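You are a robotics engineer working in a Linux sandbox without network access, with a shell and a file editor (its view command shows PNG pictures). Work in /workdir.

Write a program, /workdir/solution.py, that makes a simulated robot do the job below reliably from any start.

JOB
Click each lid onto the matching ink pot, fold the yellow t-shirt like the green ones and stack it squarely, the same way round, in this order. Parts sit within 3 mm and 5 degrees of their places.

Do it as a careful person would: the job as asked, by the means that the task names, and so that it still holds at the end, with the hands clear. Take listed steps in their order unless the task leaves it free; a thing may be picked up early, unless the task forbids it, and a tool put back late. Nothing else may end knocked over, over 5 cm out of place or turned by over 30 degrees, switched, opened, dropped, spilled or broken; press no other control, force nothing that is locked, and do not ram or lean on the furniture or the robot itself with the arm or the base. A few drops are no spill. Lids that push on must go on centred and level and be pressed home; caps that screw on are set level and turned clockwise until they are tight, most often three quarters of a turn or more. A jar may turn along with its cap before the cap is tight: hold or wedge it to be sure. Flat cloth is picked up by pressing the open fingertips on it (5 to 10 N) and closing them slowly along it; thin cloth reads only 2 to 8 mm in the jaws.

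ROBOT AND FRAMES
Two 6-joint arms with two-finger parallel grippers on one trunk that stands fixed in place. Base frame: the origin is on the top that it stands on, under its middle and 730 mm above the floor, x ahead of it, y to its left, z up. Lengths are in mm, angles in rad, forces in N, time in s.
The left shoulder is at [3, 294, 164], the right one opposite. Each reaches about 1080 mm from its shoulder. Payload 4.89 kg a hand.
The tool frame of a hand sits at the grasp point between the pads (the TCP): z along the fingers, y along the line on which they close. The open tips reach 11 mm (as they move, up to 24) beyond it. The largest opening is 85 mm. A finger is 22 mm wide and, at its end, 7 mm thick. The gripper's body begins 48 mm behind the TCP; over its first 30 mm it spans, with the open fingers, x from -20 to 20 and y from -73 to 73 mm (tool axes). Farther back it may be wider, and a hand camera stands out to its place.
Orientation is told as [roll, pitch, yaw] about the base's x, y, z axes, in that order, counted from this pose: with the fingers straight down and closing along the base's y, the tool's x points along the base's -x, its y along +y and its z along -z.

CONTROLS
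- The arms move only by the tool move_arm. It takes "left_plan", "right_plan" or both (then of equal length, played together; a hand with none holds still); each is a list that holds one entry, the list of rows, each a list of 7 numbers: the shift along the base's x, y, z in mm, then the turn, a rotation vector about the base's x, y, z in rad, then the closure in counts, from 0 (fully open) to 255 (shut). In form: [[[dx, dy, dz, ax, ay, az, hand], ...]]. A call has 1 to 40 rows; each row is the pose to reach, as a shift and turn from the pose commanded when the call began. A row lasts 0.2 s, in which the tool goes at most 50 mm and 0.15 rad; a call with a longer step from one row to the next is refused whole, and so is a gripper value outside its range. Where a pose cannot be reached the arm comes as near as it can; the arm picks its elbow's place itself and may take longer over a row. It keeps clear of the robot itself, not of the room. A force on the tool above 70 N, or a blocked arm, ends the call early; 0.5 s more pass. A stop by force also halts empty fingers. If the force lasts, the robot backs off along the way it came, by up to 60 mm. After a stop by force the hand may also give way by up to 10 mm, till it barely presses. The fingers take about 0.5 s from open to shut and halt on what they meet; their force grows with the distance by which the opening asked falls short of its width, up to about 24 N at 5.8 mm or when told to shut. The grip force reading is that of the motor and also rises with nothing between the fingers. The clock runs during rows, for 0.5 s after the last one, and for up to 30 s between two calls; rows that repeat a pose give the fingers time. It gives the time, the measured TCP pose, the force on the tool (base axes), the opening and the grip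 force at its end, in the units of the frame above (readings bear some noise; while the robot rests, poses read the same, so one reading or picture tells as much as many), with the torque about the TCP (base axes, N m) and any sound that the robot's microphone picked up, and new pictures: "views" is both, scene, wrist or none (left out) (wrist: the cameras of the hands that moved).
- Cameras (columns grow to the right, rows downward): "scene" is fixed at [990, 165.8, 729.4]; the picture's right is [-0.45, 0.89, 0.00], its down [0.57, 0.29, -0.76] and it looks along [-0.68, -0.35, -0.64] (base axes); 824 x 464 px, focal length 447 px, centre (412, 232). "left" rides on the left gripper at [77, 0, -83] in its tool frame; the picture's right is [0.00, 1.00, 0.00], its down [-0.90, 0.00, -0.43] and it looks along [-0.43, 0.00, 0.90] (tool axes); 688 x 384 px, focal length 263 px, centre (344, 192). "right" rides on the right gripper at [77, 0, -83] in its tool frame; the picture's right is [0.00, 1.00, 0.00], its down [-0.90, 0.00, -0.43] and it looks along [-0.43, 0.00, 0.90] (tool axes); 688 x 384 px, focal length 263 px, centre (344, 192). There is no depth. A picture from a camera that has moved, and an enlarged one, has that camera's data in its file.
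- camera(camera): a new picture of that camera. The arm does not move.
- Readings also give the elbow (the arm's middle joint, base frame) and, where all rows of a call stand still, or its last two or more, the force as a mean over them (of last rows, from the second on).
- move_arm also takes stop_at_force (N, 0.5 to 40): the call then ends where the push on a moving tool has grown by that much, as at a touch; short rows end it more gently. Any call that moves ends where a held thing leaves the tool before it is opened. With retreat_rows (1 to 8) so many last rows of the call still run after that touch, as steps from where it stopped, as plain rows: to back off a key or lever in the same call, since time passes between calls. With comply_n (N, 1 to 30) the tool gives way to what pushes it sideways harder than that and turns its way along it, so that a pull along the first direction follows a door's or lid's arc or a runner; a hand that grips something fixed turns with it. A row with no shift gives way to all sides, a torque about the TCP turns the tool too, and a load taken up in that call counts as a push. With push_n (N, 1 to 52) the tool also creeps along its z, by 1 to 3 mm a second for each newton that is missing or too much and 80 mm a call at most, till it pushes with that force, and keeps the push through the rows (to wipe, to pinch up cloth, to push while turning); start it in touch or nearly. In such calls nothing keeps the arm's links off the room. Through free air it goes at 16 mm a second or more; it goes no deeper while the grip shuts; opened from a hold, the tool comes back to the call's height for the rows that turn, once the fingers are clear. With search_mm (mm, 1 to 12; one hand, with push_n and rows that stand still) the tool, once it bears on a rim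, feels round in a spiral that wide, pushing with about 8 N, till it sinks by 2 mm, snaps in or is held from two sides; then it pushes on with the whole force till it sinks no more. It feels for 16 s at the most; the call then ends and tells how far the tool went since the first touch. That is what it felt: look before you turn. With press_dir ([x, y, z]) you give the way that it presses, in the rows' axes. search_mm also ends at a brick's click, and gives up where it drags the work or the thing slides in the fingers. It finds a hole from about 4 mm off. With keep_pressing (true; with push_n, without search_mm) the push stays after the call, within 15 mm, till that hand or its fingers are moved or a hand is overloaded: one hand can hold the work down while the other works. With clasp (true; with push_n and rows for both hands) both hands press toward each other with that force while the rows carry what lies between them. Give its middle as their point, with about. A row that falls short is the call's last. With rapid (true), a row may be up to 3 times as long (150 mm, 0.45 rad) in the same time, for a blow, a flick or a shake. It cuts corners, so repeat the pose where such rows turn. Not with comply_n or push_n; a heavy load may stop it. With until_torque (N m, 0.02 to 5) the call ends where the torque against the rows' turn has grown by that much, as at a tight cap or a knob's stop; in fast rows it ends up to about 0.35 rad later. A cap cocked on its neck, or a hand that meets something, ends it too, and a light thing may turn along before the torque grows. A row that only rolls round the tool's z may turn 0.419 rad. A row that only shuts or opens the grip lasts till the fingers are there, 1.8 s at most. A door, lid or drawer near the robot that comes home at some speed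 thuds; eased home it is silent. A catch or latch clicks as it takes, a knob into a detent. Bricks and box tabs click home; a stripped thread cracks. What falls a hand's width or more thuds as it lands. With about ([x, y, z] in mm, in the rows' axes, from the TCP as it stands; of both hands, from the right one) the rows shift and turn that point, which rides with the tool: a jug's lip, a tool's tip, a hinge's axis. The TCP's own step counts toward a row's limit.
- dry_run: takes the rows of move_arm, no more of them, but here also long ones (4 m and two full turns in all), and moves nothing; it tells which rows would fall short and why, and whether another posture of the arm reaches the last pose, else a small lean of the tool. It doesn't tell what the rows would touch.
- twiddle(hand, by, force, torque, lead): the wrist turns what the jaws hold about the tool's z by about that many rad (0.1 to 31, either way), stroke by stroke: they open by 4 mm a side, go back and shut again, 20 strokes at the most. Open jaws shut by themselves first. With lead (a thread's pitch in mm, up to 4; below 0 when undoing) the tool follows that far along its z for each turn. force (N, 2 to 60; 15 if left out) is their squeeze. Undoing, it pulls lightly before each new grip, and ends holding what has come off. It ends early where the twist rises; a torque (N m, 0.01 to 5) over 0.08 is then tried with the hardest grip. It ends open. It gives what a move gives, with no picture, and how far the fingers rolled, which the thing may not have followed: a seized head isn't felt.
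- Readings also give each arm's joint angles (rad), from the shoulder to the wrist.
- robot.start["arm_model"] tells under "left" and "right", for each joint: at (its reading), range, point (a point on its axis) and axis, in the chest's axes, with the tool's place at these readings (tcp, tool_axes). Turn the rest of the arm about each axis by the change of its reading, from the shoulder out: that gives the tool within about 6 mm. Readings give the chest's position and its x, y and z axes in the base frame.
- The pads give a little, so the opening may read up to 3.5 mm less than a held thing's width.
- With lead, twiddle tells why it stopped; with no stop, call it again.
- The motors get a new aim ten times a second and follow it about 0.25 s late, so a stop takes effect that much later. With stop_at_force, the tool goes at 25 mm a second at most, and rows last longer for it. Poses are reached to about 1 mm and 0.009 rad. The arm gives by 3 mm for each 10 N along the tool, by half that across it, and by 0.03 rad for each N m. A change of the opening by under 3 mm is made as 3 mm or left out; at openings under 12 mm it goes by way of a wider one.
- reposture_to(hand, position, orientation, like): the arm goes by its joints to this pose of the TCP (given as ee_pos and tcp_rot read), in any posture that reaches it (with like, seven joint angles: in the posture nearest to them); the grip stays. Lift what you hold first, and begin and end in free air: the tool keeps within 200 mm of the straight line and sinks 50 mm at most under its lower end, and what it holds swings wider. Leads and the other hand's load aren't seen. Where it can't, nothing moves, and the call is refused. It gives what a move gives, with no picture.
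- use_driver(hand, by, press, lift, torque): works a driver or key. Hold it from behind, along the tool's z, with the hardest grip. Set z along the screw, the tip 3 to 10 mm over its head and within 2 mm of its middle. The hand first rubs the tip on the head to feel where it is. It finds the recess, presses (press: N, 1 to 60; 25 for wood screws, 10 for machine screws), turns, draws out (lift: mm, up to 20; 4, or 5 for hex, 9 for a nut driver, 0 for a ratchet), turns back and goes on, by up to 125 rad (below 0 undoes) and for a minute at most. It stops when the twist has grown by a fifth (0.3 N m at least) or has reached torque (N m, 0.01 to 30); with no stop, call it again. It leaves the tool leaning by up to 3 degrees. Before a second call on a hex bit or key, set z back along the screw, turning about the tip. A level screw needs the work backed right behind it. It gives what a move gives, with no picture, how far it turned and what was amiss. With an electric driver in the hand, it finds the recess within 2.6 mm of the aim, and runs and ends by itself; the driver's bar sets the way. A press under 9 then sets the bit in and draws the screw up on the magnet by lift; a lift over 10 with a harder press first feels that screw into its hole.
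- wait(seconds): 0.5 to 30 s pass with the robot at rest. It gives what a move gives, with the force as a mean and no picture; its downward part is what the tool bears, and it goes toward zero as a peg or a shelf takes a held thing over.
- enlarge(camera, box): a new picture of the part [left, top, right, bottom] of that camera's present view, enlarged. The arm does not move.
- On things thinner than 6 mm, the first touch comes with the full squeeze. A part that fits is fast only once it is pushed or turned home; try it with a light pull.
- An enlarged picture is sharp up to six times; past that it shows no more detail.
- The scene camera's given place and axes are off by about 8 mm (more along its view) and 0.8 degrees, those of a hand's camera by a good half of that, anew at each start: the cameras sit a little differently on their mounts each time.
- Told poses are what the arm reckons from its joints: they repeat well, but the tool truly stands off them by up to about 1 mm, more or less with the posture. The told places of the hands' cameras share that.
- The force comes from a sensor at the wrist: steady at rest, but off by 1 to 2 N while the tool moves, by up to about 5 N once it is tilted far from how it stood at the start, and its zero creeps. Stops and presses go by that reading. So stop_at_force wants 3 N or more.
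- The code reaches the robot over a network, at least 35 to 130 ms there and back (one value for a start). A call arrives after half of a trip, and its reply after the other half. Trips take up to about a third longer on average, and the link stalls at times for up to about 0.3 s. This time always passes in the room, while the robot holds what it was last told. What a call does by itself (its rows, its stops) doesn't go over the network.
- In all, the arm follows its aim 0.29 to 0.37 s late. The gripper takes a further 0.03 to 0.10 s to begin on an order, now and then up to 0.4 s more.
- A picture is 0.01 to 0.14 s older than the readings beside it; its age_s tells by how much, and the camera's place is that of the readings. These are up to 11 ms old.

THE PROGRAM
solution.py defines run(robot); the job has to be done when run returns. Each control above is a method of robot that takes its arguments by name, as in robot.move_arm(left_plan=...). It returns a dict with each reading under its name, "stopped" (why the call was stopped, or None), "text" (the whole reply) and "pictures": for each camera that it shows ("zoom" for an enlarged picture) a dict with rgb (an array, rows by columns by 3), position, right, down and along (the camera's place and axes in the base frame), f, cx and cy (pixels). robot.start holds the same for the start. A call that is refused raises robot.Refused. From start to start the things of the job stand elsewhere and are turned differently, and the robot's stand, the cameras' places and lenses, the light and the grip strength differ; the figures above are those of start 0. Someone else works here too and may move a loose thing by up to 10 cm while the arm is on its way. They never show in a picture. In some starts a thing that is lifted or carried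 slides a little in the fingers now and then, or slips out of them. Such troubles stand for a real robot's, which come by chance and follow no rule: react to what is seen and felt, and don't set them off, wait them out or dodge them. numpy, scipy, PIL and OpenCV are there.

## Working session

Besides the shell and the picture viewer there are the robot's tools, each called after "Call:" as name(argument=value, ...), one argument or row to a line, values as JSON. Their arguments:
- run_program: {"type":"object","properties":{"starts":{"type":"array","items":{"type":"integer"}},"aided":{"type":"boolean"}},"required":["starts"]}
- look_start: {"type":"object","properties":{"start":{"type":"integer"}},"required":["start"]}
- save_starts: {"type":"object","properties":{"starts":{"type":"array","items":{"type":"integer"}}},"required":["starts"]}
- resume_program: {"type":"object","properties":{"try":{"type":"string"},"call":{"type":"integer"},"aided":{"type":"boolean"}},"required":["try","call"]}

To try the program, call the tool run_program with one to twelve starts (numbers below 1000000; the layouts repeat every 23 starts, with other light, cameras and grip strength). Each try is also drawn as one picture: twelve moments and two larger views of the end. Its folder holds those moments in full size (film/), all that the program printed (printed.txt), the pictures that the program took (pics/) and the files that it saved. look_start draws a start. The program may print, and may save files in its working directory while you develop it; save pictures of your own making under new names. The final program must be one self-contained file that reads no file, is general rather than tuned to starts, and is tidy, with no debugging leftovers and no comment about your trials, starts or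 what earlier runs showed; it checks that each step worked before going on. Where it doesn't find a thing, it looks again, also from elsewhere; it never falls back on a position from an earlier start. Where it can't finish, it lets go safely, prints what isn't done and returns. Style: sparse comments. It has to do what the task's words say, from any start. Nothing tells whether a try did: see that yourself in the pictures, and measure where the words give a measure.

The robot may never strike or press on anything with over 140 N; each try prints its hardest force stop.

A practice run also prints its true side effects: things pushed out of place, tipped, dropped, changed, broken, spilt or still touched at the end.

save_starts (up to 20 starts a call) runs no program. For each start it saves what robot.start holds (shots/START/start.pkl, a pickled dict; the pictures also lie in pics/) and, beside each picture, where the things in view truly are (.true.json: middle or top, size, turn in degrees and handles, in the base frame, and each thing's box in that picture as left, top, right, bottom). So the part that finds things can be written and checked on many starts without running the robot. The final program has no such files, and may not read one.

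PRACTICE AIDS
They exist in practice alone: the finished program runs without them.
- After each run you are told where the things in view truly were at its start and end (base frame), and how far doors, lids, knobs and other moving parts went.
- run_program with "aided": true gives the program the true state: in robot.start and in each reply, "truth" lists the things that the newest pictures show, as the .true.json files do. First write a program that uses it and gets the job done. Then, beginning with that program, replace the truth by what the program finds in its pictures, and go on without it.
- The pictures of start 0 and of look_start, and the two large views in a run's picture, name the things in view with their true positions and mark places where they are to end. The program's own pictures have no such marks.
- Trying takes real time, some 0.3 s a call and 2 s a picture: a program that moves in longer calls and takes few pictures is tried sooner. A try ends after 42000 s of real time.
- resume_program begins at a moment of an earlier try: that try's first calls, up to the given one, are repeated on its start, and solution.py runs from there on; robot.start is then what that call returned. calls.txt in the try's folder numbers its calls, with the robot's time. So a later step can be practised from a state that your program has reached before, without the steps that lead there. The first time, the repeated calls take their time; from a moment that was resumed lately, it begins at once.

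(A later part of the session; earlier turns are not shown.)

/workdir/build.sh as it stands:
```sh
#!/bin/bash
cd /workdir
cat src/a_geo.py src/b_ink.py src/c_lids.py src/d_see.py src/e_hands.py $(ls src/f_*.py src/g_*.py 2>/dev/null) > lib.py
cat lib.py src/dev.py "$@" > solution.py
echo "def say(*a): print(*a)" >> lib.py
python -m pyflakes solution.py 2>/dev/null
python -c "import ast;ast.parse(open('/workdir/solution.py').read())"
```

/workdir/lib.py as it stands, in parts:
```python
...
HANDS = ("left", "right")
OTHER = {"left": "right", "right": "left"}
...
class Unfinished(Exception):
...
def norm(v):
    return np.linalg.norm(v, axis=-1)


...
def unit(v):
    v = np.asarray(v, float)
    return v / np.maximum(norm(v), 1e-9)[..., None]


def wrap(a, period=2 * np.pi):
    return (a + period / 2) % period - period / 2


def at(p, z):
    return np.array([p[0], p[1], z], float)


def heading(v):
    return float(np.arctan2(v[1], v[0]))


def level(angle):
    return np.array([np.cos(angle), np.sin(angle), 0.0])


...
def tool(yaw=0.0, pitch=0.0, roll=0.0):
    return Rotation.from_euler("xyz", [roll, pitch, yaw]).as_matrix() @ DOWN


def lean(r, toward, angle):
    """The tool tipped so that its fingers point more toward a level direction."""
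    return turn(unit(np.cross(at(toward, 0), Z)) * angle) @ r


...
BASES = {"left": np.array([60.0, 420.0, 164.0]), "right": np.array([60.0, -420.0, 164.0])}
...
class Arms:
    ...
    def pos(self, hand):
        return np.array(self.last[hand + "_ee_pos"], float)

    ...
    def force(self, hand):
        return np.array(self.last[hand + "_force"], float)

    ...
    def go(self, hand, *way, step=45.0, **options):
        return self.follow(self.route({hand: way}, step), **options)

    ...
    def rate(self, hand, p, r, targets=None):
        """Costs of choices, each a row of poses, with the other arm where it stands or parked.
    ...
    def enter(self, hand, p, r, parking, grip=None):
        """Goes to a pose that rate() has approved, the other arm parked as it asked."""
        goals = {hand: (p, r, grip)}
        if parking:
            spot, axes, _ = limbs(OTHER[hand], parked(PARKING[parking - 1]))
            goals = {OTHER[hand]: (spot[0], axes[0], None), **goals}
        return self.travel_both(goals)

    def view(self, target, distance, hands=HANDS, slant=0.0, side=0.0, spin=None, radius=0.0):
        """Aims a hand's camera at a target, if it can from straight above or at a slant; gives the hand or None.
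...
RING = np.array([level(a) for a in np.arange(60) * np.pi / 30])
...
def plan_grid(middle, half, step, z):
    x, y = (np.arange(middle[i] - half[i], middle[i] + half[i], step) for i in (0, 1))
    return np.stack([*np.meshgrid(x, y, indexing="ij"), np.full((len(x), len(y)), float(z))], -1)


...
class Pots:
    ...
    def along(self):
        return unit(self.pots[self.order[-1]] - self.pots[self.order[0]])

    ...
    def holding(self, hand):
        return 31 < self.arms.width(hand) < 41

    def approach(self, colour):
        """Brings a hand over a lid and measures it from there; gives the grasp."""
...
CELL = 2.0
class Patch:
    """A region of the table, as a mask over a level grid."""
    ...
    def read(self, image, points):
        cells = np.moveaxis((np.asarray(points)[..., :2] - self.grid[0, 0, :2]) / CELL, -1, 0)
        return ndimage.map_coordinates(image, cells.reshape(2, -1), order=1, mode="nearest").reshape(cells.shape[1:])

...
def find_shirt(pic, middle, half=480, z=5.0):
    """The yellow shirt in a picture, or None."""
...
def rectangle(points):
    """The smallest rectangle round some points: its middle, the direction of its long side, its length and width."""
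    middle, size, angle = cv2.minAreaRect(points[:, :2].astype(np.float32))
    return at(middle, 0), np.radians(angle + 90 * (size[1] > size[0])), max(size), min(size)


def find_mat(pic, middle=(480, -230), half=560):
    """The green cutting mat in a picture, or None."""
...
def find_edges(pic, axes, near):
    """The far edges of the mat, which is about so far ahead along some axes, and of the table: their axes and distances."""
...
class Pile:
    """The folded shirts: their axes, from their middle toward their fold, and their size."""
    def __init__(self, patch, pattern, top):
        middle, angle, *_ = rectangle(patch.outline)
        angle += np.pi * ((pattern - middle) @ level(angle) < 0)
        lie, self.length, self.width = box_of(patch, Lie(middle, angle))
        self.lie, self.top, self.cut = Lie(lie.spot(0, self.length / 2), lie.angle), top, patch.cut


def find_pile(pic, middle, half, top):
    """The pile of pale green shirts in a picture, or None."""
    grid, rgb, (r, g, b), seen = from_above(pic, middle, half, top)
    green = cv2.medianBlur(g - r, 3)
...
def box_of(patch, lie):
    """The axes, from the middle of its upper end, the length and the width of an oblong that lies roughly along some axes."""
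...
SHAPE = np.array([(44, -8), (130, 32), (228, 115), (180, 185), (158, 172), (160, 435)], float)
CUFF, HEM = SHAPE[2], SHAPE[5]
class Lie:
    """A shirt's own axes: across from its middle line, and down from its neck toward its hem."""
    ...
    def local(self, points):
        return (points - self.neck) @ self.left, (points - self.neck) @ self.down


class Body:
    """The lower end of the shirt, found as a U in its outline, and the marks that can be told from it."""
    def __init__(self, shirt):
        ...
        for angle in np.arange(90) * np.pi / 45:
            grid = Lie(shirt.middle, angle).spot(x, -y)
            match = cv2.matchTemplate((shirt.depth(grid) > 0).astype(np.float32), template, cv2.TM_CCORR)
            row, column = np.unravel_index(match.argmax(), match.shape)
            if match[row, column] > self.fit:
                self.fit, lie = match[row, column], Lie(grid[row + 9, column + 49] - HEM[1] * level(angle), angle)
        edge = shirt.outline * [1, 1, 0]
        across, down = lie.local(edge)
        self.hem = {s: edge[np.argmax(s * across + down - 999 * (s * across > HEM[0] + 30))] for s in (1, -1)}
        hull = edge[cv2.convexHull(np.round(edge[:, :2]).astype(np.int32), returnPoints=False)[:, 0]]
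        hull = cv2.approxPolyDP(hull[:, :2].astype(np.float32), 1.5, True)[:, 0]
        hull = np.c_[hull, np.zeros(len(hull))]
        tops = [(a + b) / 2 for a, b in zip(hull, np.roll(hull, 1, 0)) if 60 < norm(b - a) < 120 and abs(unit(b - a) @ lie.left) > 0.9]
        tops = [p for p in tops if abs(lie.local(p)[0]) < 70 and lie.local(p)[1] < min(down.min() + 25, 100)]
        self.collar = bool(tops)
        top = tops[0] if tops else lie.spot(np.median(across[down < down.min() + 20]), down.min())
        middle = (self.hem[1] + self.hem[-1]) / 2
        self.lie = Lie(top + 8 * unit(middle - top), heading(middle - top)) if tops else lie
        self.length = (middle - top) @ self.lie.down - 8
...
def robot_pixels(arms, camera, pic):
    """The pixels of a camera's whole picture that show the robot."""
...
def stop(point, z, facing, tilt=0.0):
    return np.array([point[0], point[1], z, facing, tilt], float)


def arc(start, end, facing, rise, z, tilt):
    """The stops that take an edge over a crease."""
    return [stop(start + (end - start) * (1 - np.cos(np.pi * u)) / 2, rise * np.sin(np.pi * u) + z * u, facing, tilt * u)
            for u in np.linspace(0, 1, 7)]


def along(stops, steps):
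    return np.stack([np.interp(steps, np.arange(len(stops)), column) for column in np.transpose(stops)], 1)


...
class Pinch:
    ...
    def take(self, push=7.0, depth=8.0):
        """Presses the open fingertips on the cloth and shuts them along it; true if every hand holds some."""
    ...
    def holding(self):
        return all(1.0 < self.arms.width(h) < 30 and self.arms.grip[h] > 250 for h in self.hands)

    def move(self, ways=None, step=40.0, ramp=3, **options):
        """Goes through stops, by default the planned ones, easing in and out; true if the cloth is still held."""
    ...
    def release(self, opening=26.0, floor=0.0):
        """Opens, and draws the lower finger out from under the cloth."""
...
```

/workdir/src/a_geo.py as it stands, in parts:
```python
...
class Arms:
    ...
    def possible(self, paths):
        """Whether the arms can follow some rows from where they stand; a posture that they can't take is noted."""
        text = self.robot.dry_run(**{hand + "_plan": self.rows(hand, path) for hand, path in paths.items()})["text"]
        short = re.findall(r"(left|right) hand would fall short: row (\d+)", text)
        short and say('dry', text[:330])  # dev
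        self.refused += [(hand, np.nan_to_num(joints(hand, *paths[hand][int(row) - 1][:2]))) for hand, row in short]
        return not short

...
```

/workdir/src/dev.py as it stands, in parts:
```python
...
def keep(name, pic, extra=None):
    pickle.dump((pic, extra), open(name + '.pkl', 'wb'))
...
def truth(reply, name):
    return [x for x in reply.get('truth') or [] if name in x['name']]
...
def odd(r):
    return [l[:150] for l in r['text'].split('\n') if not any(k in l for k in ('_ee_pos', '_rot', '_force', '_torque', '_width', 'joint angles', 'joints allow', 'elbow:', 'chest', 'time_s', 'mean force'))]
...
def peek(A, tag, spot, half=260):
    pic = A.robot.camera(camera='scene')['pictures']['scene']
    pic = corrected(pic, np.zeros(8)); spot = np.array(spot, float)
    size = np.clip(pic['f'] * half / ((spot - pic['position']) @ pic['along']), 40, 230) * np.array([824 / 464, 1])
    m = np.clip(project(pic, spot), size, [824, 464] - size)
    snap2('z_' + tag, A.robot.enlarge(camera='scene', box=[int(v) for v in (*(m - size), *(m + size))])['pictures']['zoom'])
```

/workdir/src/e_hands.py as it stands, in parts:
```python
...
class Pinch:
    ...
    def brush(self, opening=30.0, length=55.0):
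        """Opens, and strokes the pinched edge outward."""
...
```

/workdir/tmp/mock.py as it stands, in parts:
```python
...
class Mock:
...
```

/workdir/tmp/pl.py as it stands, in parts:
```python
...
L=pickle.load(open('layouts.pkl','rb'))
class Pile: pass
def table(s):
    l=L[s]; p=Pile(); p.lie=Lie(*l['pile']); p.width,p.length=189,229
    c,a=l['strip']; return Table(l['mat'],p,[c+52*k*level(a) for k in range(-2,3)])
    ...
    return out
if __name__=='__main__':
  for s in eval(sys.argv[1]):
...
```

```bash
cd /workdir; cat > src/f_shirt.py <<'E'


# ---------------------------------------------------------------- the shirt's ways

def lay_ways(picks, facing, end, angle, over, hang, span, skews=(0, 0), flap=0.0):
    """Two hands' stops that lift the cloth by two points and draw it out over the table toward an end.

    With over, the hands go on across where the cloth lay. With a flap, they stay so high until just before the end."""
    d, middle = level(angle), at(np.mean(picks, 0), 0)
    later = facing + wrap(angle + np.pi * (not over) - facing)
    apart = min(norm(picks[0] - picks[1]) / 2, span / 2 - 40)
    run = hang + 55
    last = [(run - 95, flap + 8, 0.3), (run - 28, flap, 0.3), (run - 10, 0.6 * flap, 0.4)] if flap else []
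    ways = []
    for pick, skew in zip(picks, skews):
        side, sign = np.sign((pick - middle) @ level(facing + np.pi / 2)), 1 if over else -1
        first, across = side * level(facing + np.pi / 2), side * level(later + np.pi / 2)
        mid = (facing + later) / 2
        ways.append([stop(pick, 0, facing + skew), stop((pick + middle + apart * first) / 2, 0.45 * hang, facing + skew / 2),
                     stop((middle + end - run * d) / 2 + side * apart * level(mid + np.pi / 2), hang + 20, mid, 0.15 * sign),
                     stop(end - run * d + apart * across, hang + 30, later, 0.3 * sign),
                     *(stop(end + (s - run) * d + span / 2 * across, z, later, t * sign) for s, z, t in
                       ((0, hang + 30, 0.3), (35, hang - 5, 0.3), (110, hang - 55, 0.3), *last, (run, 12, 0.6)))])
    return ways


def drag_ways(picks, inward, distance):
    """Stops that draw the cloth over the table by an edge."""
    return [[stop(p - u * distance * inward, z, heading(inward), t) for u, z, t in ((0, 0, 0), (0.1, 16, -0.2), (0.8, 16, -0.4), (1, 8, -0.6))]
            for p in picks]


def sleeve_ways(lie, cuffs):
    """Stops that draw both sleeves out flat."""
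    ways = []
    for s in (1, -1):
        facing = heading(-s * lie.left)
        start, end = (p - 28 * s * lie.left + 10 * lie.down for p in (cuffs[s], lie.spot(s * CUFF[0], CUFF[1])))
        ways.append([stop(start, 0, facing), stop(start, 12, facing, -0.15), stop(end, 8, facing, -0.45)])
    return ways


def side_ways(lie, s, cuff, hem, z, skews=(0, 0)):
    """Stops that fold one side in."""
    ways = []
    for p, height, skew in zip((cuff - 32 * s * lie.left + 10 * lie.down, hem - 26 * s * lie.left - 16 * lie.down), (z, 11.0), skews):
        reach = s * lie.local(p)[0] - HALF
        way = np.array(arc(p, p - (2 * reach - 2) * s * lie.left, heading(-s * lie.left), 0.75 * reach + 6, height, 0.6))
        ways.append(way + np.outer(np.linspace(skew, 0.6 * skew, len(way)), [0, 0, 0, 1, 0]))
    return ways


def half_ways(lie, ends, half, slide):
    """Stops that take the strip by its hem, draw it on by some mm, and bring the hem to the shoulders."""
    ways = []
    for s in (1, -1):
        pick, start, end = (lie.spot(s * (half - 27), down) for down in (ends[s] - 32, ends[s] - 32 + slide, 44 + slide))
        way = arc(start, end, lie.angle + np.pi, 135, 24, 0.6)
        ways.append([stop(pick, 0, way[0][3]), way[0] + [0, 0, 14, 0, 0], *way[1:]] if slide else way)
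    return ways


def stack_ways(lie, length, half, goal, top):
    """Stops that take the folded shirt by its shoulders and lay it over, its neck to come where some axes begin."""
    hang, later, ways = length - 29, lie.angle + wrap(goal.angle + np.pi - lie.angle), []
    for s in (1, -1):
        pick = lie.spot(s * (half - 27), 37.0)
        end = goal.spot(-s * (half - 27), LAND)
        up = pick + 0.6 * hang * lie.down
        ways.append([stop(pick, 0, lie.angle, -0.2), stop(pick + 0.25 * hang * lie.down, 0.62 * hang, lie.angle, -0.1),
                     stop(up, hang + top + 25, lie.angle),
                     *(stop(end + u * goal.down, top + z, later, t) for u, z, t in (
                         (hang + 4, hang + 25, 0), (hang - 10, hang - 4, 0.1), (0.5 * hang, 0.72 * hang + 10, 0.3),
                         (0.15 * hang, 0.36 * hang + 14, 0.4), (0, 17, 0.1)))])
    return ways


class Table:
    """Where cloth may lie: on and behind the mat, clear of the pile, the pots and the robot."""

    def __init__(self, mat, pots):
        middle, angle, self.length, self.width = mat
        angle += np.pi / 2 if level(angle + np.pi / 2) @ (middle - BASES["right"] / 2) > 0 else -np.pi / 2
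        self.axes, self.pots, self.front, self.pile = Lie(middle, angle), np.array(pots).reshape(-1, 3), self.width / 2, None

    def things(self, shift=0.0):
        """The pots and the pile, this perhaps shifted, as capsules."""
        pile, z = self.pile, self.pile.top / 2
        across = np.linspace(-1, 1, 5) * (pile.width / 2 - z + 5)
        ends = [np.vstack([pile.lie.spot(across, 0 * across + s * (pile.length / 2 - z + 7)) + shift + z * Z,
                           self.pots * [1, 1, 0] + 22 * Z]) for s in (1, -1)]
        return *ends, np.r_[[z] * 5, [22.0] * len(self.pots)]

    def clearance(self, points):
        across, ahead = self.axes.local(points)
        spare = [self.front - 8 - ahead, ahead + self.width / 2 + 260, self.length / 2 + 35 - across, self.length / 2 + 60 + across,
                 self.pile.distance(points) - 20, norm(points[..., :2]) - 75]
        spare += [norm((points - base)[..., :2]) - 100 for base in BASES.values()]
        spare += [norm((points - pot)[..., :2]) - 50 for pot in self.pots]
        return np.min(spare, 0)

    def places(self, shape, grips, turns):
        """Lies in which a shape is clear and both arms are likely to reach some points, the best first."""
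        offsets = np.stack(np.meshgrid(np.arange(-160, 181, 10.0), np.arange(-260, 121, 10.0)), -1).reshape(-1, 2)
        middles = self.axes.spot(*offsets.T)
        found = []
        for angle in self.axes.angle + np.array(turns):
            lie = Lie(-shape[:, 1].mean() * level(angle), angle)
            spare = self.clearance(middles[:, None] + lie.spot(*shape.T)).min(1)
            points = (middles[:, None] + lie.spot(*grips.T))[..., :2]
            reach = np.stack([norm(points - base[:2]) for base in BASES.values()] + [norm(points) + 60])
            cost = (np.maximum(20 - spare, 0) / 18) ** 2 + ((np.maximum(360 - reach, 0) / 110) ** 2).sum(0).max(1)
            cost += ((np.maximum(reach[:2] - 780, 0) / 160) ** 2).sum(0).max(1)
            cost[spare < -2] = np.inf
            for _ in range(3):
                k = cost.argmin()
                if np.isfinite(cost[k]):
                    found.append((cost[k], Lie(middles[k] + lie.neck, angle)))
                cost[norm(middles - middles[k]) < 45] = np.inf
        return sorted(found, key=lambda place: place[0])

    def brink(self, lie, beyond):
        """Where the middle line of some axes passes the table's edge by so many mm."""
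        return lie.spot(0, (self.front + beyond - self.axes.local(lie.neck)[1]) / (lie.down @ self.axes.down))


def both_sides(points):
    points = along(np.array(points, float), np.arange(0, len(points) - 0.9, 1 / 3))
    return np.vstack([points, points * [-1, 1]])
E
python - <<'E'
s=open('/workdir/src/d_see.py').read()
s=s.replace('''        self.lie, self.top, self.cut = Lie(lie.spot(0, self.length / 2), lie.angle), top, patch.cut
''','''        self.lie, self.top, self.cut = Lie(lie.spot(0, self.length / 2), lie.angle), top, patch.cut

    def distance(self, points):
        u, v = (np.abs(x) - size / 2 for x, size in zip(self.lie.local(points), (self.width, self.length)))
        return np.hypot(np.maximum(u, 0), np.maximum(v, 0)) + np.minimum(np.maximum(u, v), 0)
''')
s=s.replace('''        self.hem = {s: edge[np.argmax(s * across + down - 999 * (s * across > HEM[0] + 30))] for s in (1, -1)}
''','''        self.hem = {s: edge[np.argmax(s * across + down - 999 * (s * across > HEM[0] + 30))] for s in (1, -1)}
        self.square = lie
''')
open('/workdir/src/d_see.py','w').write(s)
E
cat > src/g_job.py <<'E'


# ---------------------------------------------------------------- the shirt

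FLAT = both_sides([*SHAPE, (0, HEM[1])])
HUNG = both_sides([(0, 0), (250, 0), (250, 45), (180, 75), (180, 400), (0, 400)])
HALF, PILE_TOP = 94.0, 42.0
LAND, BEYOND, FLAP = 62.0, 22.0, 135.0


def cheapest(choices, enough=1.5):
    """The best of some (extra cost, function that plans a pinch), which are tried in their order."""
    best, least = None, np.inf
    for extra, plan in sorted(choices, key=lambda choice: choice[0]):
        if least < extra + enough or np.isinf(extra):
            break
        choice = plan()
        if choice.cost + extra < least:
            best, least = choice, choice.cost + extra
    return best, least


class Shirt:
    def __init__(self, arms, pots):
        self.arms, self.pots = arms, pots
        self.table = self.spot = self.held = None
        self.goals = []

    def plan(self, ways, shift=0.0, **options):
        return partial(pinch, self.arms, self.table.things(shift), *ways, **options)

    def ready(self, choices):
        """Brings the hands over the cloth for the best of some pinches that they can do; gives that pinch or None."""
        for _ in range(4):
            grip, cost = cheapest(choices)
            say('ready', cost)  # dev
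            if grip is None or grip.approach():
                return grip
        return None

    # looking

    def picture(self, spot, distance, radius, hands=HANDS):
        hand = self.arms.view(at(spot, 0), distance, hands, radius=radius) or "scene"
        pic = self.arms.picture(hand)
        return {**pic, "robot": robot_pixels(self.arms, hand, pic)}

    def look(self, distance=570, radius=230, z=5.0, tag=''):
        """The shirt's outline, seen whole if that can be done."""
        best = None
        for attempt in range(4):
            pic = self.picture(self.spot, distance + 40 * attempt, radius + 25 * attempt, HANDS[::1 if attempt % 2 else -1])
            shirt = find_shirt(pic, self.spot, z=z)
            devlook(self, tag, pic, shirt)  # dev
            if shirt is None:
                seen = find_shirt(self.arms.picture("scene"), self.table.axes.neck, 650, 15.0)
                self.spot = self.table.axes.spot(350 * (attempt - 1), -150) if seen is None else seen.middle
                continue
            self.spot = shirt.middle
            best = shirt if best is None or shirt.cut < best.cut else best
            if best.cut < 25:
                break
        if best is None:
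            raise Unfinished("the yellow shirt was not found")
        return best

    def look_pile(self, *spots):
        for spot in spots:
            for distance in (470, 540):
                pile = find_pile(self.picture(spot, distance, 150, HANDS[::-1]), spot, 330, PILE_TOP)
                devpile(self, pile)  # dev
                if pile is None:
                    break
                spot = pile.lie.neck
                if pile.cut < 25 and abs(pile.length - HEM[1] / 2) < 30 and abs(pile.width / 2 - HALF) < 20:
                    self.table.pile = pile
                    return pile
        raise Unfinished("the pile of green shirts was not found")

    def survey(self):
        scene = self.arms.picture("scene")
        mat = find_mat(scene)
        spots = [at(spot, 0) for spot in ((450, -250), (450, 200), (250, -600))]
        spot = mat.middle if mat else spots.pop(0)
        for _ in range(4):
            pic = self.picture(spot, 560, 270)
            mat = find_mat(pic, spot)
            if mat and norm(mat.middle - spot) < 70:
                break
            spot = mat.middle if mat else spots.pop(0) if spots else spot
        else:
            raise Unfinished("the table could not be made out")
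        self.table = table = Table(rectangle(mat.outline), self.pots)
        _, inner, outer = find_edges(pic, table.axes, table.width / 2)
        table.front = inner + np.clip(outer - inner, 10, 60)
        say('table', table.axes.neck, np.degrees(table.axes.angle), table.length, table.width, inner, outer)  # dev
        self.look_pile(*(table.axes.spot(*spot) for spot in ((-350, 90), (-350, -200), (0, 0), (350, 0))))
        seen = find_shirt(scene, table.axes.neck, 650, 30.0)
        self.spot = seen.middle if seen else table.axes.spot(-350, -200)
        turns = np.radians([0, 7, 14, 21, -7])
        places = [(cost + 8 * abs(skew), goal) for skew in turns
                  for cost, goal in table.places(FLAT, both_sides([(200, 125), (135, 420)]), [np.pi - skew])[:2]]
        self.goals = sorted(((cost + self.fold_cost(goal), goal) for cost, goal in places), key=lambda goal: goal[0])
        say('goals', [(round(c, 1), g.neck[:2], round(np.degrees(g.angle - table.axes.angle))) for c, g in self.goals])  # dev

    def fold_cost(self, lie):
        cost = cheapest(self.half_choices(lie, {1: HEM[1], -1: HEM[1]}, HALF))[1]
        for s in (-1, 1):
            if np.isfinite(cost):
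                cost += cheapest(self.side_choices(lie, s, lie.spot(s * CUFF[0], CUFF[1]), lie.spot(s * HEM[0], HEM[1]), 14.0), 3)[1]
        return min(cost, 60)

    # spreading

    def fetch(self, shirt, tip, outward, goal):
        """Drags the shirt a little way by one tip."""
        pick = tip - 20 * outward
        via = (pick + goal) / 2
        for base in BASES.values():
            via = via + max(0.0, 260 - norm((via - base)[:2])) * unit(at(via - base, 0))
        choices = []
        for skew in (0, 0.5, -0.5, 1.0, -1.0):
            first = heading(outward) + np.pi / 2 + skew
            for share in (1, 0.5):
                last = first + share * wrap(heading(goal - shirt.middle) - heading(outward))
                way = [stop(pick, 0, first), stop(pick + 0.15 * (via - pick), 40, first), stop(via, 50, (first + last) / 2), stop(goal, 12, last)]
                choices.append((2 * abs(skew) + 2 * (1 - share), self.plan([way], opening=50, sweep=0)))
        grip = self.ready(choices)
        if grip is None:
            raise Unfinished("the shirt is out of reach")
        if grip.take():
            grip.move(step=25)
            self.spot = grip.tips(grip.hands[0]) + 150 * unit(shirt.middle - grip.tips(grip.hands[0]))
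        grip.release(40)

    def hang_and_lay(self, grip, span, leeway=35.0):
        """Lifts, stretches the edge between the hands, and lays the cloth; true if that edge was as wide as thought."""
        fits = False
        if grip.take() and grip.move({h: way[1:4] for h, way in grip.ways.items()}):
            ways = grip.ways
            out = {h: np.r_[unit(ways[h][4, :2] - ways[OTHER[h]][4, :2]), 0, 0, 0] for h in HANDS}
            grip.move({h: [ways[h][4] + leeway * out[h]] for h in HANDS}, step=5, ramp=1, stop_at_force=3.5)
            width = norm(grip.tips("left") - grip.tips("right"))
            fits = abs(width - span - 10) < leeway
            say('span', width, span)  # dev
            devpeek(self, 'hang', (grip.tips("left") + grip.tips("right")) / 2 - 200 * Z)  # dev
            later = {h: ways[h][4:] + (width - 6 - span) / 2 * out[h] for h in HANDS}
            if not fits and len(ways["left"]) > 8:
                later = {h: np.vstack([way[:3], way[3] * [1, 1, 0.1, 1, 2]]) for h, way in later.items()}
            if grip.holding() and grip.move({h: way[:3] for h, way in later.items()}, step=18):
                grip.move({h: way[3:] for h, way in later.items()}, step=26)
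            self.held = [at(grip.tips(h), 0) for h in HANDS]
            self.spot = at(np.mean([way[[1, -1], :2] for way in later.values()], (0, 1)), 0)
        grip.release()
        return fits

    def by_cuffs(self, picks, facing):
        """Lays the shirt toward the table's edge, so that the part above its cuffs hangs over it and unfolds."""
        grip = self.ready([(cost + 3 * abs(skew), self.plan(
            lay_ways(picks, facing, self.table.brink(goal, BEYOND), goal.angle + np.pi, True, 325, 450, (0, skew), FLAP),
            opening=46, sweep=0, inward=0.3)) for cost, goal in self.goals for skew in (0, 0.7, -0.7)])
        if grip:
            self.hang_and_lay(grip, 450)
        return bool(grip)

    def by_edge(self, picks, facing, over, span, leeway, **options):
        """Lays the shirt out by any two points, if it can toward where it is to be folded."""
        aside = self.table.places(HUNG, both_sides([(span / 2, 20), (span / 2, 380)]), np.arange(-4, 5) * 0.65)
        ends = [(cost, goal.spot(0, HEM[1] - 24), goal.angle) for cost, goal in self.goals if span < 300]
        ends += [(cost + 25 + 4 * abs(wrap(lie.angle - self.table.axes.angle)), lie.neck, lie.angle + np.pi) for cost, lie in aside]
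        grip = self.ready([(cost, self.plan(lay_ways(picks, facing, end, angle, over, 415, span), inward=0.3, **options))
                           for cost, end, angle in ends])
        if grip:
            self.hang_and_lay(grip, span, leeway)
        return bool(grip)

    def by_tips(self, shirt, attempt):
        """Takes a crumpled shirt by two of its tips."""
        axes, tips = self.table.axes, shirt.tips()
        if len(tips) < 2:
            tips = [(p, unit(p - shirt.middle), 0.1) for p in shirt.outline[::20]]
        pair = max(((a, b) for a in tips for b in tips), key=lambda ab: norm(ab[0][0] - ab[1][0]) + 200 * (ab[0][2] + ab[1][2]))
        if self.held:
            first = min(tips, key=lambda tip: norm(tip[0] - self.held[attempt % 2]))
            normal = np.cross(Z, unit(self.held[0] - self.held[1]))
            pair = first, max(tips, key=lambda tip: abs((tip[0] - first[0]) @ normal) + 300 * tip[2])
        pair = sorted(pair, key=lambda tip: -tip[0] @ (axes.left + (1.5 if attempt == 0 else 0.3) * axes.down))
        pair = devpair(self, pair, attempt)  # dev
        picks = [tip - 20 * outward for tip, outward, _ in pair]
        facing = heading(picks[0] - picks[1]) - np.pi / 2
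        if norm(picks[0] - picks[1]) > 240:
            if self.by_edge(picks, facing, True, 380, 75, opening=46, sweep=0) if self.held else self.by_cuffs(picks, facing):
                return
        self.held = None
        far = axes.local(picks[0])[0] < -120 or attempt == 0
        tip, goal = (pair[0], axes.spot(60, 40)) if far else (pair[1], axes.spot(-150, -20))
        self.fetch(shirt, *tip[:2], tip[0] + min(DRAG, norm(goal - tip[0])) * unit(goal - tip[0]))

    def draw_back(self, body):
        """Draws the shirt by its hem until it lies as far from the table's edge as it should."""
        lie, axes = body.square, self.table.axes
        goal = min(self.goals, key=lambda goal: goal[0] + 60 * abs(wrap(goal[1].angle - lie.angle)))[1]
        picks = [body.hem[s] - 22 * s * lie.left - 24 * lie.down for s in (1, -1)]
        least = (self.table.brink(lie, -22) - lie.neck) @ lie.down
        wanted = max(least, (goal.neck - lie.neck) @ lie.down)
        if not FLAP: wanted = least = 265  # dev
        say('draw', least, wanted)  # dev
        grip = self.ready([(extra, self.plan(drag_ways(picks, -lie.down, distance), inward=0.2, strict=1.0))
                           for extra, distance in ((0, wanted), (2, (wanted + least) / 2), (4, least))])
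        if grip is None:
            return False
        if grip.take():
            grip.move(step=16)
        grip.release()
        self.spot = lie.spot(0, 215 + wanted)
        return True

    def smooth_sleeves(self, body):
        grip = self.ready([(0, self.plan(sleeve_ways(body.lie, body.cuff)))])
        if grip:
            if grip.take() and grip.move({h: way[1:2] for h, way in grip.ways.items()}):
                grip.move({h: way[2:] for h, way in grip.ways.items()}, step=8, ramp=1, stop_at_force=3.5)
            grip.release()

    def spread(self):
        """Lays the shirt out flat on its front, with its neck away from the robot."""
        axes, smoothed = self.table.axes, False
        for attempt in range(TRIES):
            shirt = self.look(*(() if attempt else (420, 130, 12.0)), tag='spread')
            body = Body(shirt)
            lie = body.lie
            span = (body.cuff[1] - body.cuff[-1]) @ lie.left
            lined = abs(wrap(lie.angle - axes.angle - np.pi)) < 0.6
            say('body', round(body.fit, 2), body.collar, round(body.length), body.print, round(span), shirt.area)  # dev
            if body.fit < 0.86:
                self.by_tips(shirt, attempt)
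                continue
            if lined and body.print < 400 and axes.local(body.square.neck)[1] > self.table.front + 15 and self.draw_back(body):
                continue
            if body.length > 400 and body.print < 400:
                if lined and (span > SPAN or smoothed):
                    return body
                if lined and span > 380:
                    self.smooth_sleeves(body)
                    smoothed = True
                    continue
                if self.by_cuffs([body.cuff[s] - 22 * s * lie.left for s in (1, -1)], lie.angle + np.pi):
                    continue
            lie = body.square
            picks = [body.hem[s] - 18 * s * lie.left - 24 * lie.down for s in (1, -1)]
            if not self.by_edge(picks, lie.angle + np.pi, body.print > 400 or body.length < 400, 284, 35):
                self.by_tips(shirt, attempt)
        raise Unfinished("the shirt could not be spread out")

    # folding

    def side_choices(self, lie, s, cuff, hem, z):
        return [(up / 30 + 2 * abs(a) + 2 * abs(b), self.plan(side_ways(lie, s, cuff, hem - up * lie.down, z, (a, b))))
                for up in (0, 50, 100) for a in (0, 0.6, -0.6) for b in (0, 0.6, -0.6)]

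    def half_choices(self, lie, ends, half):
        return [(slide / 30, self.plan(half_ways(lie, ends, half, slide), opening=46, inward=0.3, strict=1.5)) for slide in (0, 50)]

    def fold_sides(self, body):
        lie = body.lie
        for k, s in enumerate((-1, 1)):
            for _ in range(3):
                grip = self.ready(self.side_choices(lie, s, body.cuff[s], body.hem[s], 12.0 + 6 * k))
                if grip is None:
                    raise Unfinished("a side of the shirt is out of reach")
                held = grip.take()
                if held:
                    grip.move(step=22)
                grip.release()
                shirt = self.look(tag='side')
                edge = shirt.outline * [1, 1, 0]
                across, down = lie.local(edge)
                for side in (1, -1):
                    body.cuff[side] = edge[np.argmax(side * across - 0.25 * down - 999 * (down > 240))]
                    body.hem[side] = edge[np.argmax(side * across + down)]
                if held:
                    break
        return shirt

    def fold_half(self, shirt, lie):
        for _ in range(3):
            lie, length, width = box_of(shirt, lie)
            lie = Lie(lie.spot(0, 8.0), lie.angle)
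            across, down = lie.local(shirt.points * [1, 1, 0])
            ends = {s: down[np.abs(across - s * (width / 2 - 27)) < 8].max() for s in (1, -1)}
            say('strip', length, width, ends)  # dev
            grip = self.ready(self.half_choices(lie, ends, width / 2))
            if grip is None:
                raise Unfinished("the shirt's hem is out of reach")
            held = grip.take(depth=12)
            if held:
                grip.move(step=28)
            grip.release(30)
            if held:
                self.spot = lie.spot(0, 110.0)
                return lie
            shirt = self.look(tag='side')
        raise Unfinished("the shirt's hem could not be gripped")

    # stacking

    def shove_choices(self, start, toward, distance):
        """Ways to slide the pile, from where its middle is, along one of its axes with the open fingertips."""
        pile, choices = self.table.pile, []
        face = start - ((pile.length if abs(toward @ pile.lie.down) > 0.7 else pile.width) / 2 + 6) * toward
        for flip, pitch in ((0, 0.3), (0, 0.55), (np.pi, 0.3), (np.pi, 0.55), (np.pi, 0.8)):
            r = lean(tool(heading(toward) + flip), toward, pitch)
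            p = face - 11 * (np.cos(pitch) + np.sin(pitch)) * toward + (5 + 11 * (np.cos(pitch) + np.sin(pitch))) * Z
            way = np.array([p + u * toward + z * Z for u, z in ((-30, 110), (-22, 0), (distance / 2, 0), (distance, 0), (distance - 25, 110))])
            for hand in HANDS:
                cost, parking = self.arms.rate(hand, way[None], r)
                choices.append((cost[0] + 4 * (pitch - 0.3) + flip / 3, hand, parking[0], way, r))
        return sorted((choice for choice in choices if np.isfinite(choice[0])), key=lambda choice: choice[0])

    def shove(self, shift):
        arms, pile = self.arms, self.table.pile
        toward, distance = unit(shift), norm(shift)
        if distance < 3:
            return
        for _, hand, parking, way, r in self.shove_choices(pile.lie.neck, toward, distance):
            if arms.enter(hand, way[0], r, parking, 0.0) and arms.possible({hand: [(p, r, 0.0) for p in way[1:]]}):
                done = arms.go(hand, (way[1],), step=25) and arms.go(hand, (way[1] + 30 * toward,), step=8) and arms.go(hand, (way[3],), step=16)
                pile.lie = Lie(pile.lie.neck + max(0.0, distance + (arms.pos(hand) - way[3]) @ toward) * toward, pile.lie.angle)
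                say('shove', hand, done, shift, arms.force(hand), odd(arms.last))  # dev
                arms.go(hand, (arms.pos(hand) - 22 * toward,), (arms.pos(hand) - 25 * toward + 110 * Z,), step=25)
                if done:
                    return
                break
        raise Unfinished("the pile could not be moved")

    def stack_plan(self, lie, length, half, shift=0.0):
        pile = self.table.pile
        goal = Lie(pile.lie.spot(0, 8 - (length + 8) / 2) + shift, pile.lie.angle)
        return self.plan(stack_ways(lie, length, half, goal, pile.top), shift, opening=51, inward=0.2, strict=3)

    def bundle(self, lie, z=15.0, tag='half'):
        shirt = self.look(400, 150, z, tag=tag)
        lie, length, width = box_of(shirt, lie)
        say('bundle', length, width)  # dev
        return shirt, Lie(lie.spot(0, 8.0), lie.angle), length - 8, width / 2

    def moves_of_pile(self, shirt, lie, length, half):
        """The two pushes, toward the robot and then sideways, that bring the pile within reach of both hands."""
        pile = self.table.pile
        side = pile.lie.left * np.sign((shirt.middle - pile.lie.neck) @ pile.lie.left)
        best, least = None, np.inf
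        for extra, back, over in sorted((u / 130 + v / 70 + (v > 0), v, u) for u in (0, 70, 130, 170, 210, 250, 290, 330) for v in (0, 60, 120, 180)):
            first, second = -back * pile.lie.down, over * side
            end = pile.lie.neck + first + second
            others = np.vstack([shirt.outline, BASES["right"] + 110 * RING])
            if extra + 1.5 > least or min(pile.distance(others - first - u * second).min() for u in (0, 0.5, 1)) < 22:
                continue
            cost = extra + self.stack_plan(lie, length, half, first + second)().cost
            for start, shift in ((pile.lie.neck, first), (end - second, second), (end, -second), (end - second, -first)):
                if cost < least and norm(shift) > 0:
                    cost += min((choice[0] for choice in self.shove_choices(start, unit(shift), norm(shift))), default=np.inf) / 2
            if cost < least:
                best, least = (first, second), cost
        say('moves', least, best)  # dev
        if best is None:
            raise Unfinished("both hands cannot reach the pile")
        return best

    def stack(self, lie):
        shirt, lie, length, half = self.bundle(lie)
        home = self.look_pile(self.table.pile.lie.neck).lie.neck
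        for shift in self.moves_of_pile(shirt, lie, length, half):
            self.shove(shift)
        pile = self.look_pile(self.table.pile.lie.neck)
        grip = self.ready([(0, self.stack_plan(lie, length, half))])
        if grip and grip.take(9, 12):
            devpeek(self, 'bite', lie.spot(0, 100.), 170)  # dev
            grip.move({h: way[1:4] for h, way in grip.ways.items()}, step=22)
            devpeek(self, 'carry', (grip.tips('left') + grip.tips('right')) / 2 - 90 * Z, 170)  # dev
            grip.move({h: way[4:] for h, way in grip.ways.items()}, step=16)
            devtruth(self, 'laid')  # dev
        if grip:
            grip.brush()
        self.spot = pile.lie.neck
        self.bundle(pile.lie, pile.top + 15, 'end')
        devtruth(self, 'brushed')  # dev
        for axis in (pile.lie.left, pile.lie.down):
            self.shove(((home - pile.lie.neck) @ axis) * axis)
        self.spot = pile.lie.neck
        self.bundle(pile.lie, pile.top + 15, 'end')
        devtruth(self, 'home')  # dev
        devpeek(self, 'end', pile.lie.neck + 50 * Z, 170)  # dev
E
cat > src/xdev.py <<'E'
N = [0]
def devlook(self, tag, pic, shirt):
    N[0] += 1
    t = truth(self.arms.robot.last_camera, 'yellow')
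    keep('v_%02d%s' % (N[0], tag), pic, t)
    self.last_truth = t and t[0]
    say('look', N[0], tag, 't=%.0f' % self.arms.last['time_s'], shirt and shirt.cut, t and {k: v for k, v in t[0].items() if k in ('own_corners', 'lies_open', 'neck', 'top_z')})
def devpeek(self, tag, spot, half=260):
    N[0] += 1
    peek(self.arms, '%02d%s' % (N[0], tag), spot, half)
def devpile(self, p):
    t = truth(self.arms.robot.last_camera, 'folded green')
    say('pile', p and (p.lie.neck[:2], round(np.degrees(p.lie.angle), 1), round(p.length), round(p.width), p.cut), [(x['centre'][:2], x['yaw'] - 90) for x in t])
def devtruth(self, tag):
    r = self.arms.robot.camera(camera='scene')
    g, y = truth(r, 'folded green'), truth(r, 'yellow')
    if g and y:
        t = max(g, key=lambda x: x['centre'][2]); l = Lie(t['centre'], np.radians(t['yaw'] - 90))
        say('truth', tag, 'corners', np.array(l.local(np.array(y[0]['corners']))).T.round().tolist(), 'neck', np.array(l.local(np.array(y[0]['neck']))), 'top', y[0]['top_z'], [(x['centre'][:2], x['yaw'] - 90) for x in g])
CHEAT = False
def devpair(self, pair, attempt):
    t = getattr(self, 'last_truth', None)
    if t:
        oc = np.array(t['own_corners'])
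        say('pair', [['hem0', 'hem1', 'cuff2', 'cuff3'][norm((oc - p[0])[:, :2]).argmin()] + ':%.0f' % norm((oc - p[0])[:, :2]).min() for p in pair], 'apart', round(norm(pair[0][0] - pair[1][0])))
    return pair
class Spy:
    def __init__(s, robot): s.r = robot; s.last_camera = {}
    def __getattr__(s, k): return getattr(s.r, k)
    def camera(s, **k):
        s.last_camera = s.r.camera(**k); return s.last_camera
E
cat > tmp/mk.py <<'E'
from pl import *
import lib, time
from types import SimpleNamespace as NS
np.set_printoptions(precision=0,suppress=True,linewidth=200)
T0=time.time(); lib.DRAG=190; lib.SPAN=425; lib.TRIES=6
lib.odd=lambda r:''
for k in 'devpeek devtruth devpile'.split(): setattr(lib,k,lambda *a:0)
lib.devpair=lambda s,p,a:p
def say(*a):
    if a[0]=='ready': print('%.1f'%a[1],end=' ',flush=True)
    elif a[0] in ('moves','draw'): print(a[0],*[np.round(x,1) if np.ndim(x)==0 else np.array(x)[:,:2].ravel() for x in a[1:] if x is not None],end=' ')
    elif a[0]=='goals': print(' '.join('%s@%s/%d'%x for x in a[1][:4]))
lib.say=say
Mock.dry_run=lambda s,**k:{'text':''}
def patch(poly):
    grid=plan_grid(poly.mean(0),(400,400),CELL,0); m=np.zeros(grid.shape[:2],np.uint8)
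    cv2.fillPoly(m,[np.round((poly[:,:2]-grid[0,0,:2])/CELL)[:,::-1].astype(np.int32)],1)
    return Patch(m>0,grid,np.full(m.shape+(3,),200,np.uint8),m>-1)
def sym(lie,pts): pts=np.array(pts,float); pts=np.vstack([pts,pts[::-1]*[-1,1]]); return lie.spot(*pts.T)
def setup(s):
    l=L[s]; A=Arms(Mock(s)); c,a=l['strip']; S=Shirt(A,[c+52*k*level(a) for k in range(-2,3)])
    p=lib.Pile.__new__(lib.Pile); p.lie=Lie(*l['pile']); p.width,p.length,p.top,p.cut=179,215,42.,0
    S.table=T=Table(l['mat'],S.pots); T.width,T.length=440,550; T.front=250; T.pile=p
    S.look_pile=lambda *a:p
    return A,S,T
if __name__=='__main__':
  for s in eval(sys.argv[1]):
    A,S,T=setup(s); ax=T.axes; t0=time.time()
    print('==',s,ax.neck[:2],end=' ')
    try:
        S.choose_goals(); print('  t%.0f'%(time.time()-t0),end=' ')
        oc=np.array(L[s]['oc']); heap=at(L[s]['heap'],0)
        e=unit(at(oc[2]-oc[3],0)); tip=heap+100*e; goal=tip+lib.DRAG*unit(ax.spot(60,40)-tip)
        print('fetch',end=' '); S.fetch(NS(middle=heap),tip,e,goal)
        b=goal+300*unit(heap-120*e-goal); picks=[goal,b]
        print('cuffs',end=' '); S.by_cuffs(picks,heading(goal-b)-np.pi/2)
        end=np.mean(S.held,0); ang=heading(S.held[0]-S.held[1])+np.pi/2
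        Tl=Lie(end,ang); b=Body(patch(sym(Tl,[(0,0), (235, 0), (235, 45), (160, 75), (160, 320), (0, 320)])))
        S.draw_back(b)
        lie=Lie(S.spot-215*b.square.down,b.square.angle); print(lie.neck[:2],np.degrees(wrap(lie.angle-ax.angle)).round(),end=' ')
        body=Body(patch(sym(lie,[(0,4),*SHAPE]))); strip=sym(lie,[(0,4),(44,-8),(96,15),(96,435)])
        seq=[sym(lie,[(0,4),*SHAPE]),strip]+[sym(lie,[(0,4),(44,-8),(96,15),(96,210)])]*3
        S.look=lambda *a,**k: patch(seq.pop(0))
        print('sides',end=' '); sh=S.fold_sides(body); print('half',end=' '); lie=S.fold_half(sh,lie); S.stack(lie)
    except Exception as e: print('FAIL',repr(e)[:80],end=' ')
    print('t%.0f sim%.0f'%(time.time()-t0,A.last['time_s']))
E
python - <<'E'
s=open('/workdir/src/g_job.py').read()
s=s.replace('''        self.spot = seen.middle if seen else table.axes.spot(-350, -200)
        turns =''','''        self.spot = seen.middle if seen else table.axes.spot(-350, -200)
        self.choose_goals()

    def choose_goals(self):
        """Ranks the places at which the shirt could be folded."""
        table = self.table
        turns =''')
open('/workdir/src/g_job.py','w').write(s)
E
sed -i 's/^class Pile: pass/class OldPile: pass/; s/p=Pile()/p=OldPile()/' tmp/pl.py; ./build.sh src/xdev.py; cd tmp; (python mk.py "[2,0,15]" > o1.txt 2>&1 & python mk.py "[9,3,20]" > o2.txt 2>&1; wait); cat o1.txt o2.txt
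```

```text
/workdir/lib.py:173: RuntimeWarning: invalid value encountered in divide
  t = np.clip((uv * s + vw) / vv, 0, 1)
== 2 [ 512. -250.] 62.2@[ 724. -188.]/180 62.8@[ 674. -188.]/180 62.9@[ 723. -191.]/173 63.3@[ 722. -164.]/187
  t2 fetch inf FAIL Unfinished('the shirt is out of reach') t2 sim0
== 0 [ 354. -270.] 65.5@[ 566. -214.]/173 65.6@[ 561. -237.]/166 65.6@[ 587. -190.]/180 66.0@[ 511. -237.]/166
  t2 fetch inf FAIL Unfinished('the shirt is out of reach') t2 sim0
== 15 [396. -68.] 61.4@[530.  99.]/180 61.8@[495.  63.]/180 62.0@[519. 108.]/187 62.6@[484.  72.]/187
  t2 fetch inf FAIL Unfinished('the shirt is out of reach') t3 sim0
/workdir/lib.py:173: RuntimeWarning: invalid value encountered in divide
  t = np.clip((uv * s + vw) / vv, 0, 1)
== 9 [ 579. -267.] 62.7@[ 782. -217.]/180 62.9@[ 732. -227.]/180 63.4@[ 791. -231.]/173 63.6@[ 741. -241.]/173
  t2 fetch inf FAIL Unfinished('the shirt is out of reach') t2 sim0
== 3 [ 375. -238.] 63.8@[ 599. -171.]/180 64.2@[ 587. -184.]/173 64.7@[ 537. -184.]/173 64.8@[ 549. -170.]/180
  t2 fetch inf FAIL Unfinished('the shirt is out of reach') t2 sim0
== 20 [ 412. -266.] 63.9@[ 635. -196.]/180 64.4@[ 624. -210.]/173 64.9@[ 609. -233.]/166 65.0@[ 585. -196.]/180
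  t2 fetch inf FAIL Unfinished('the shirt is out of reach') t2 sim0
```

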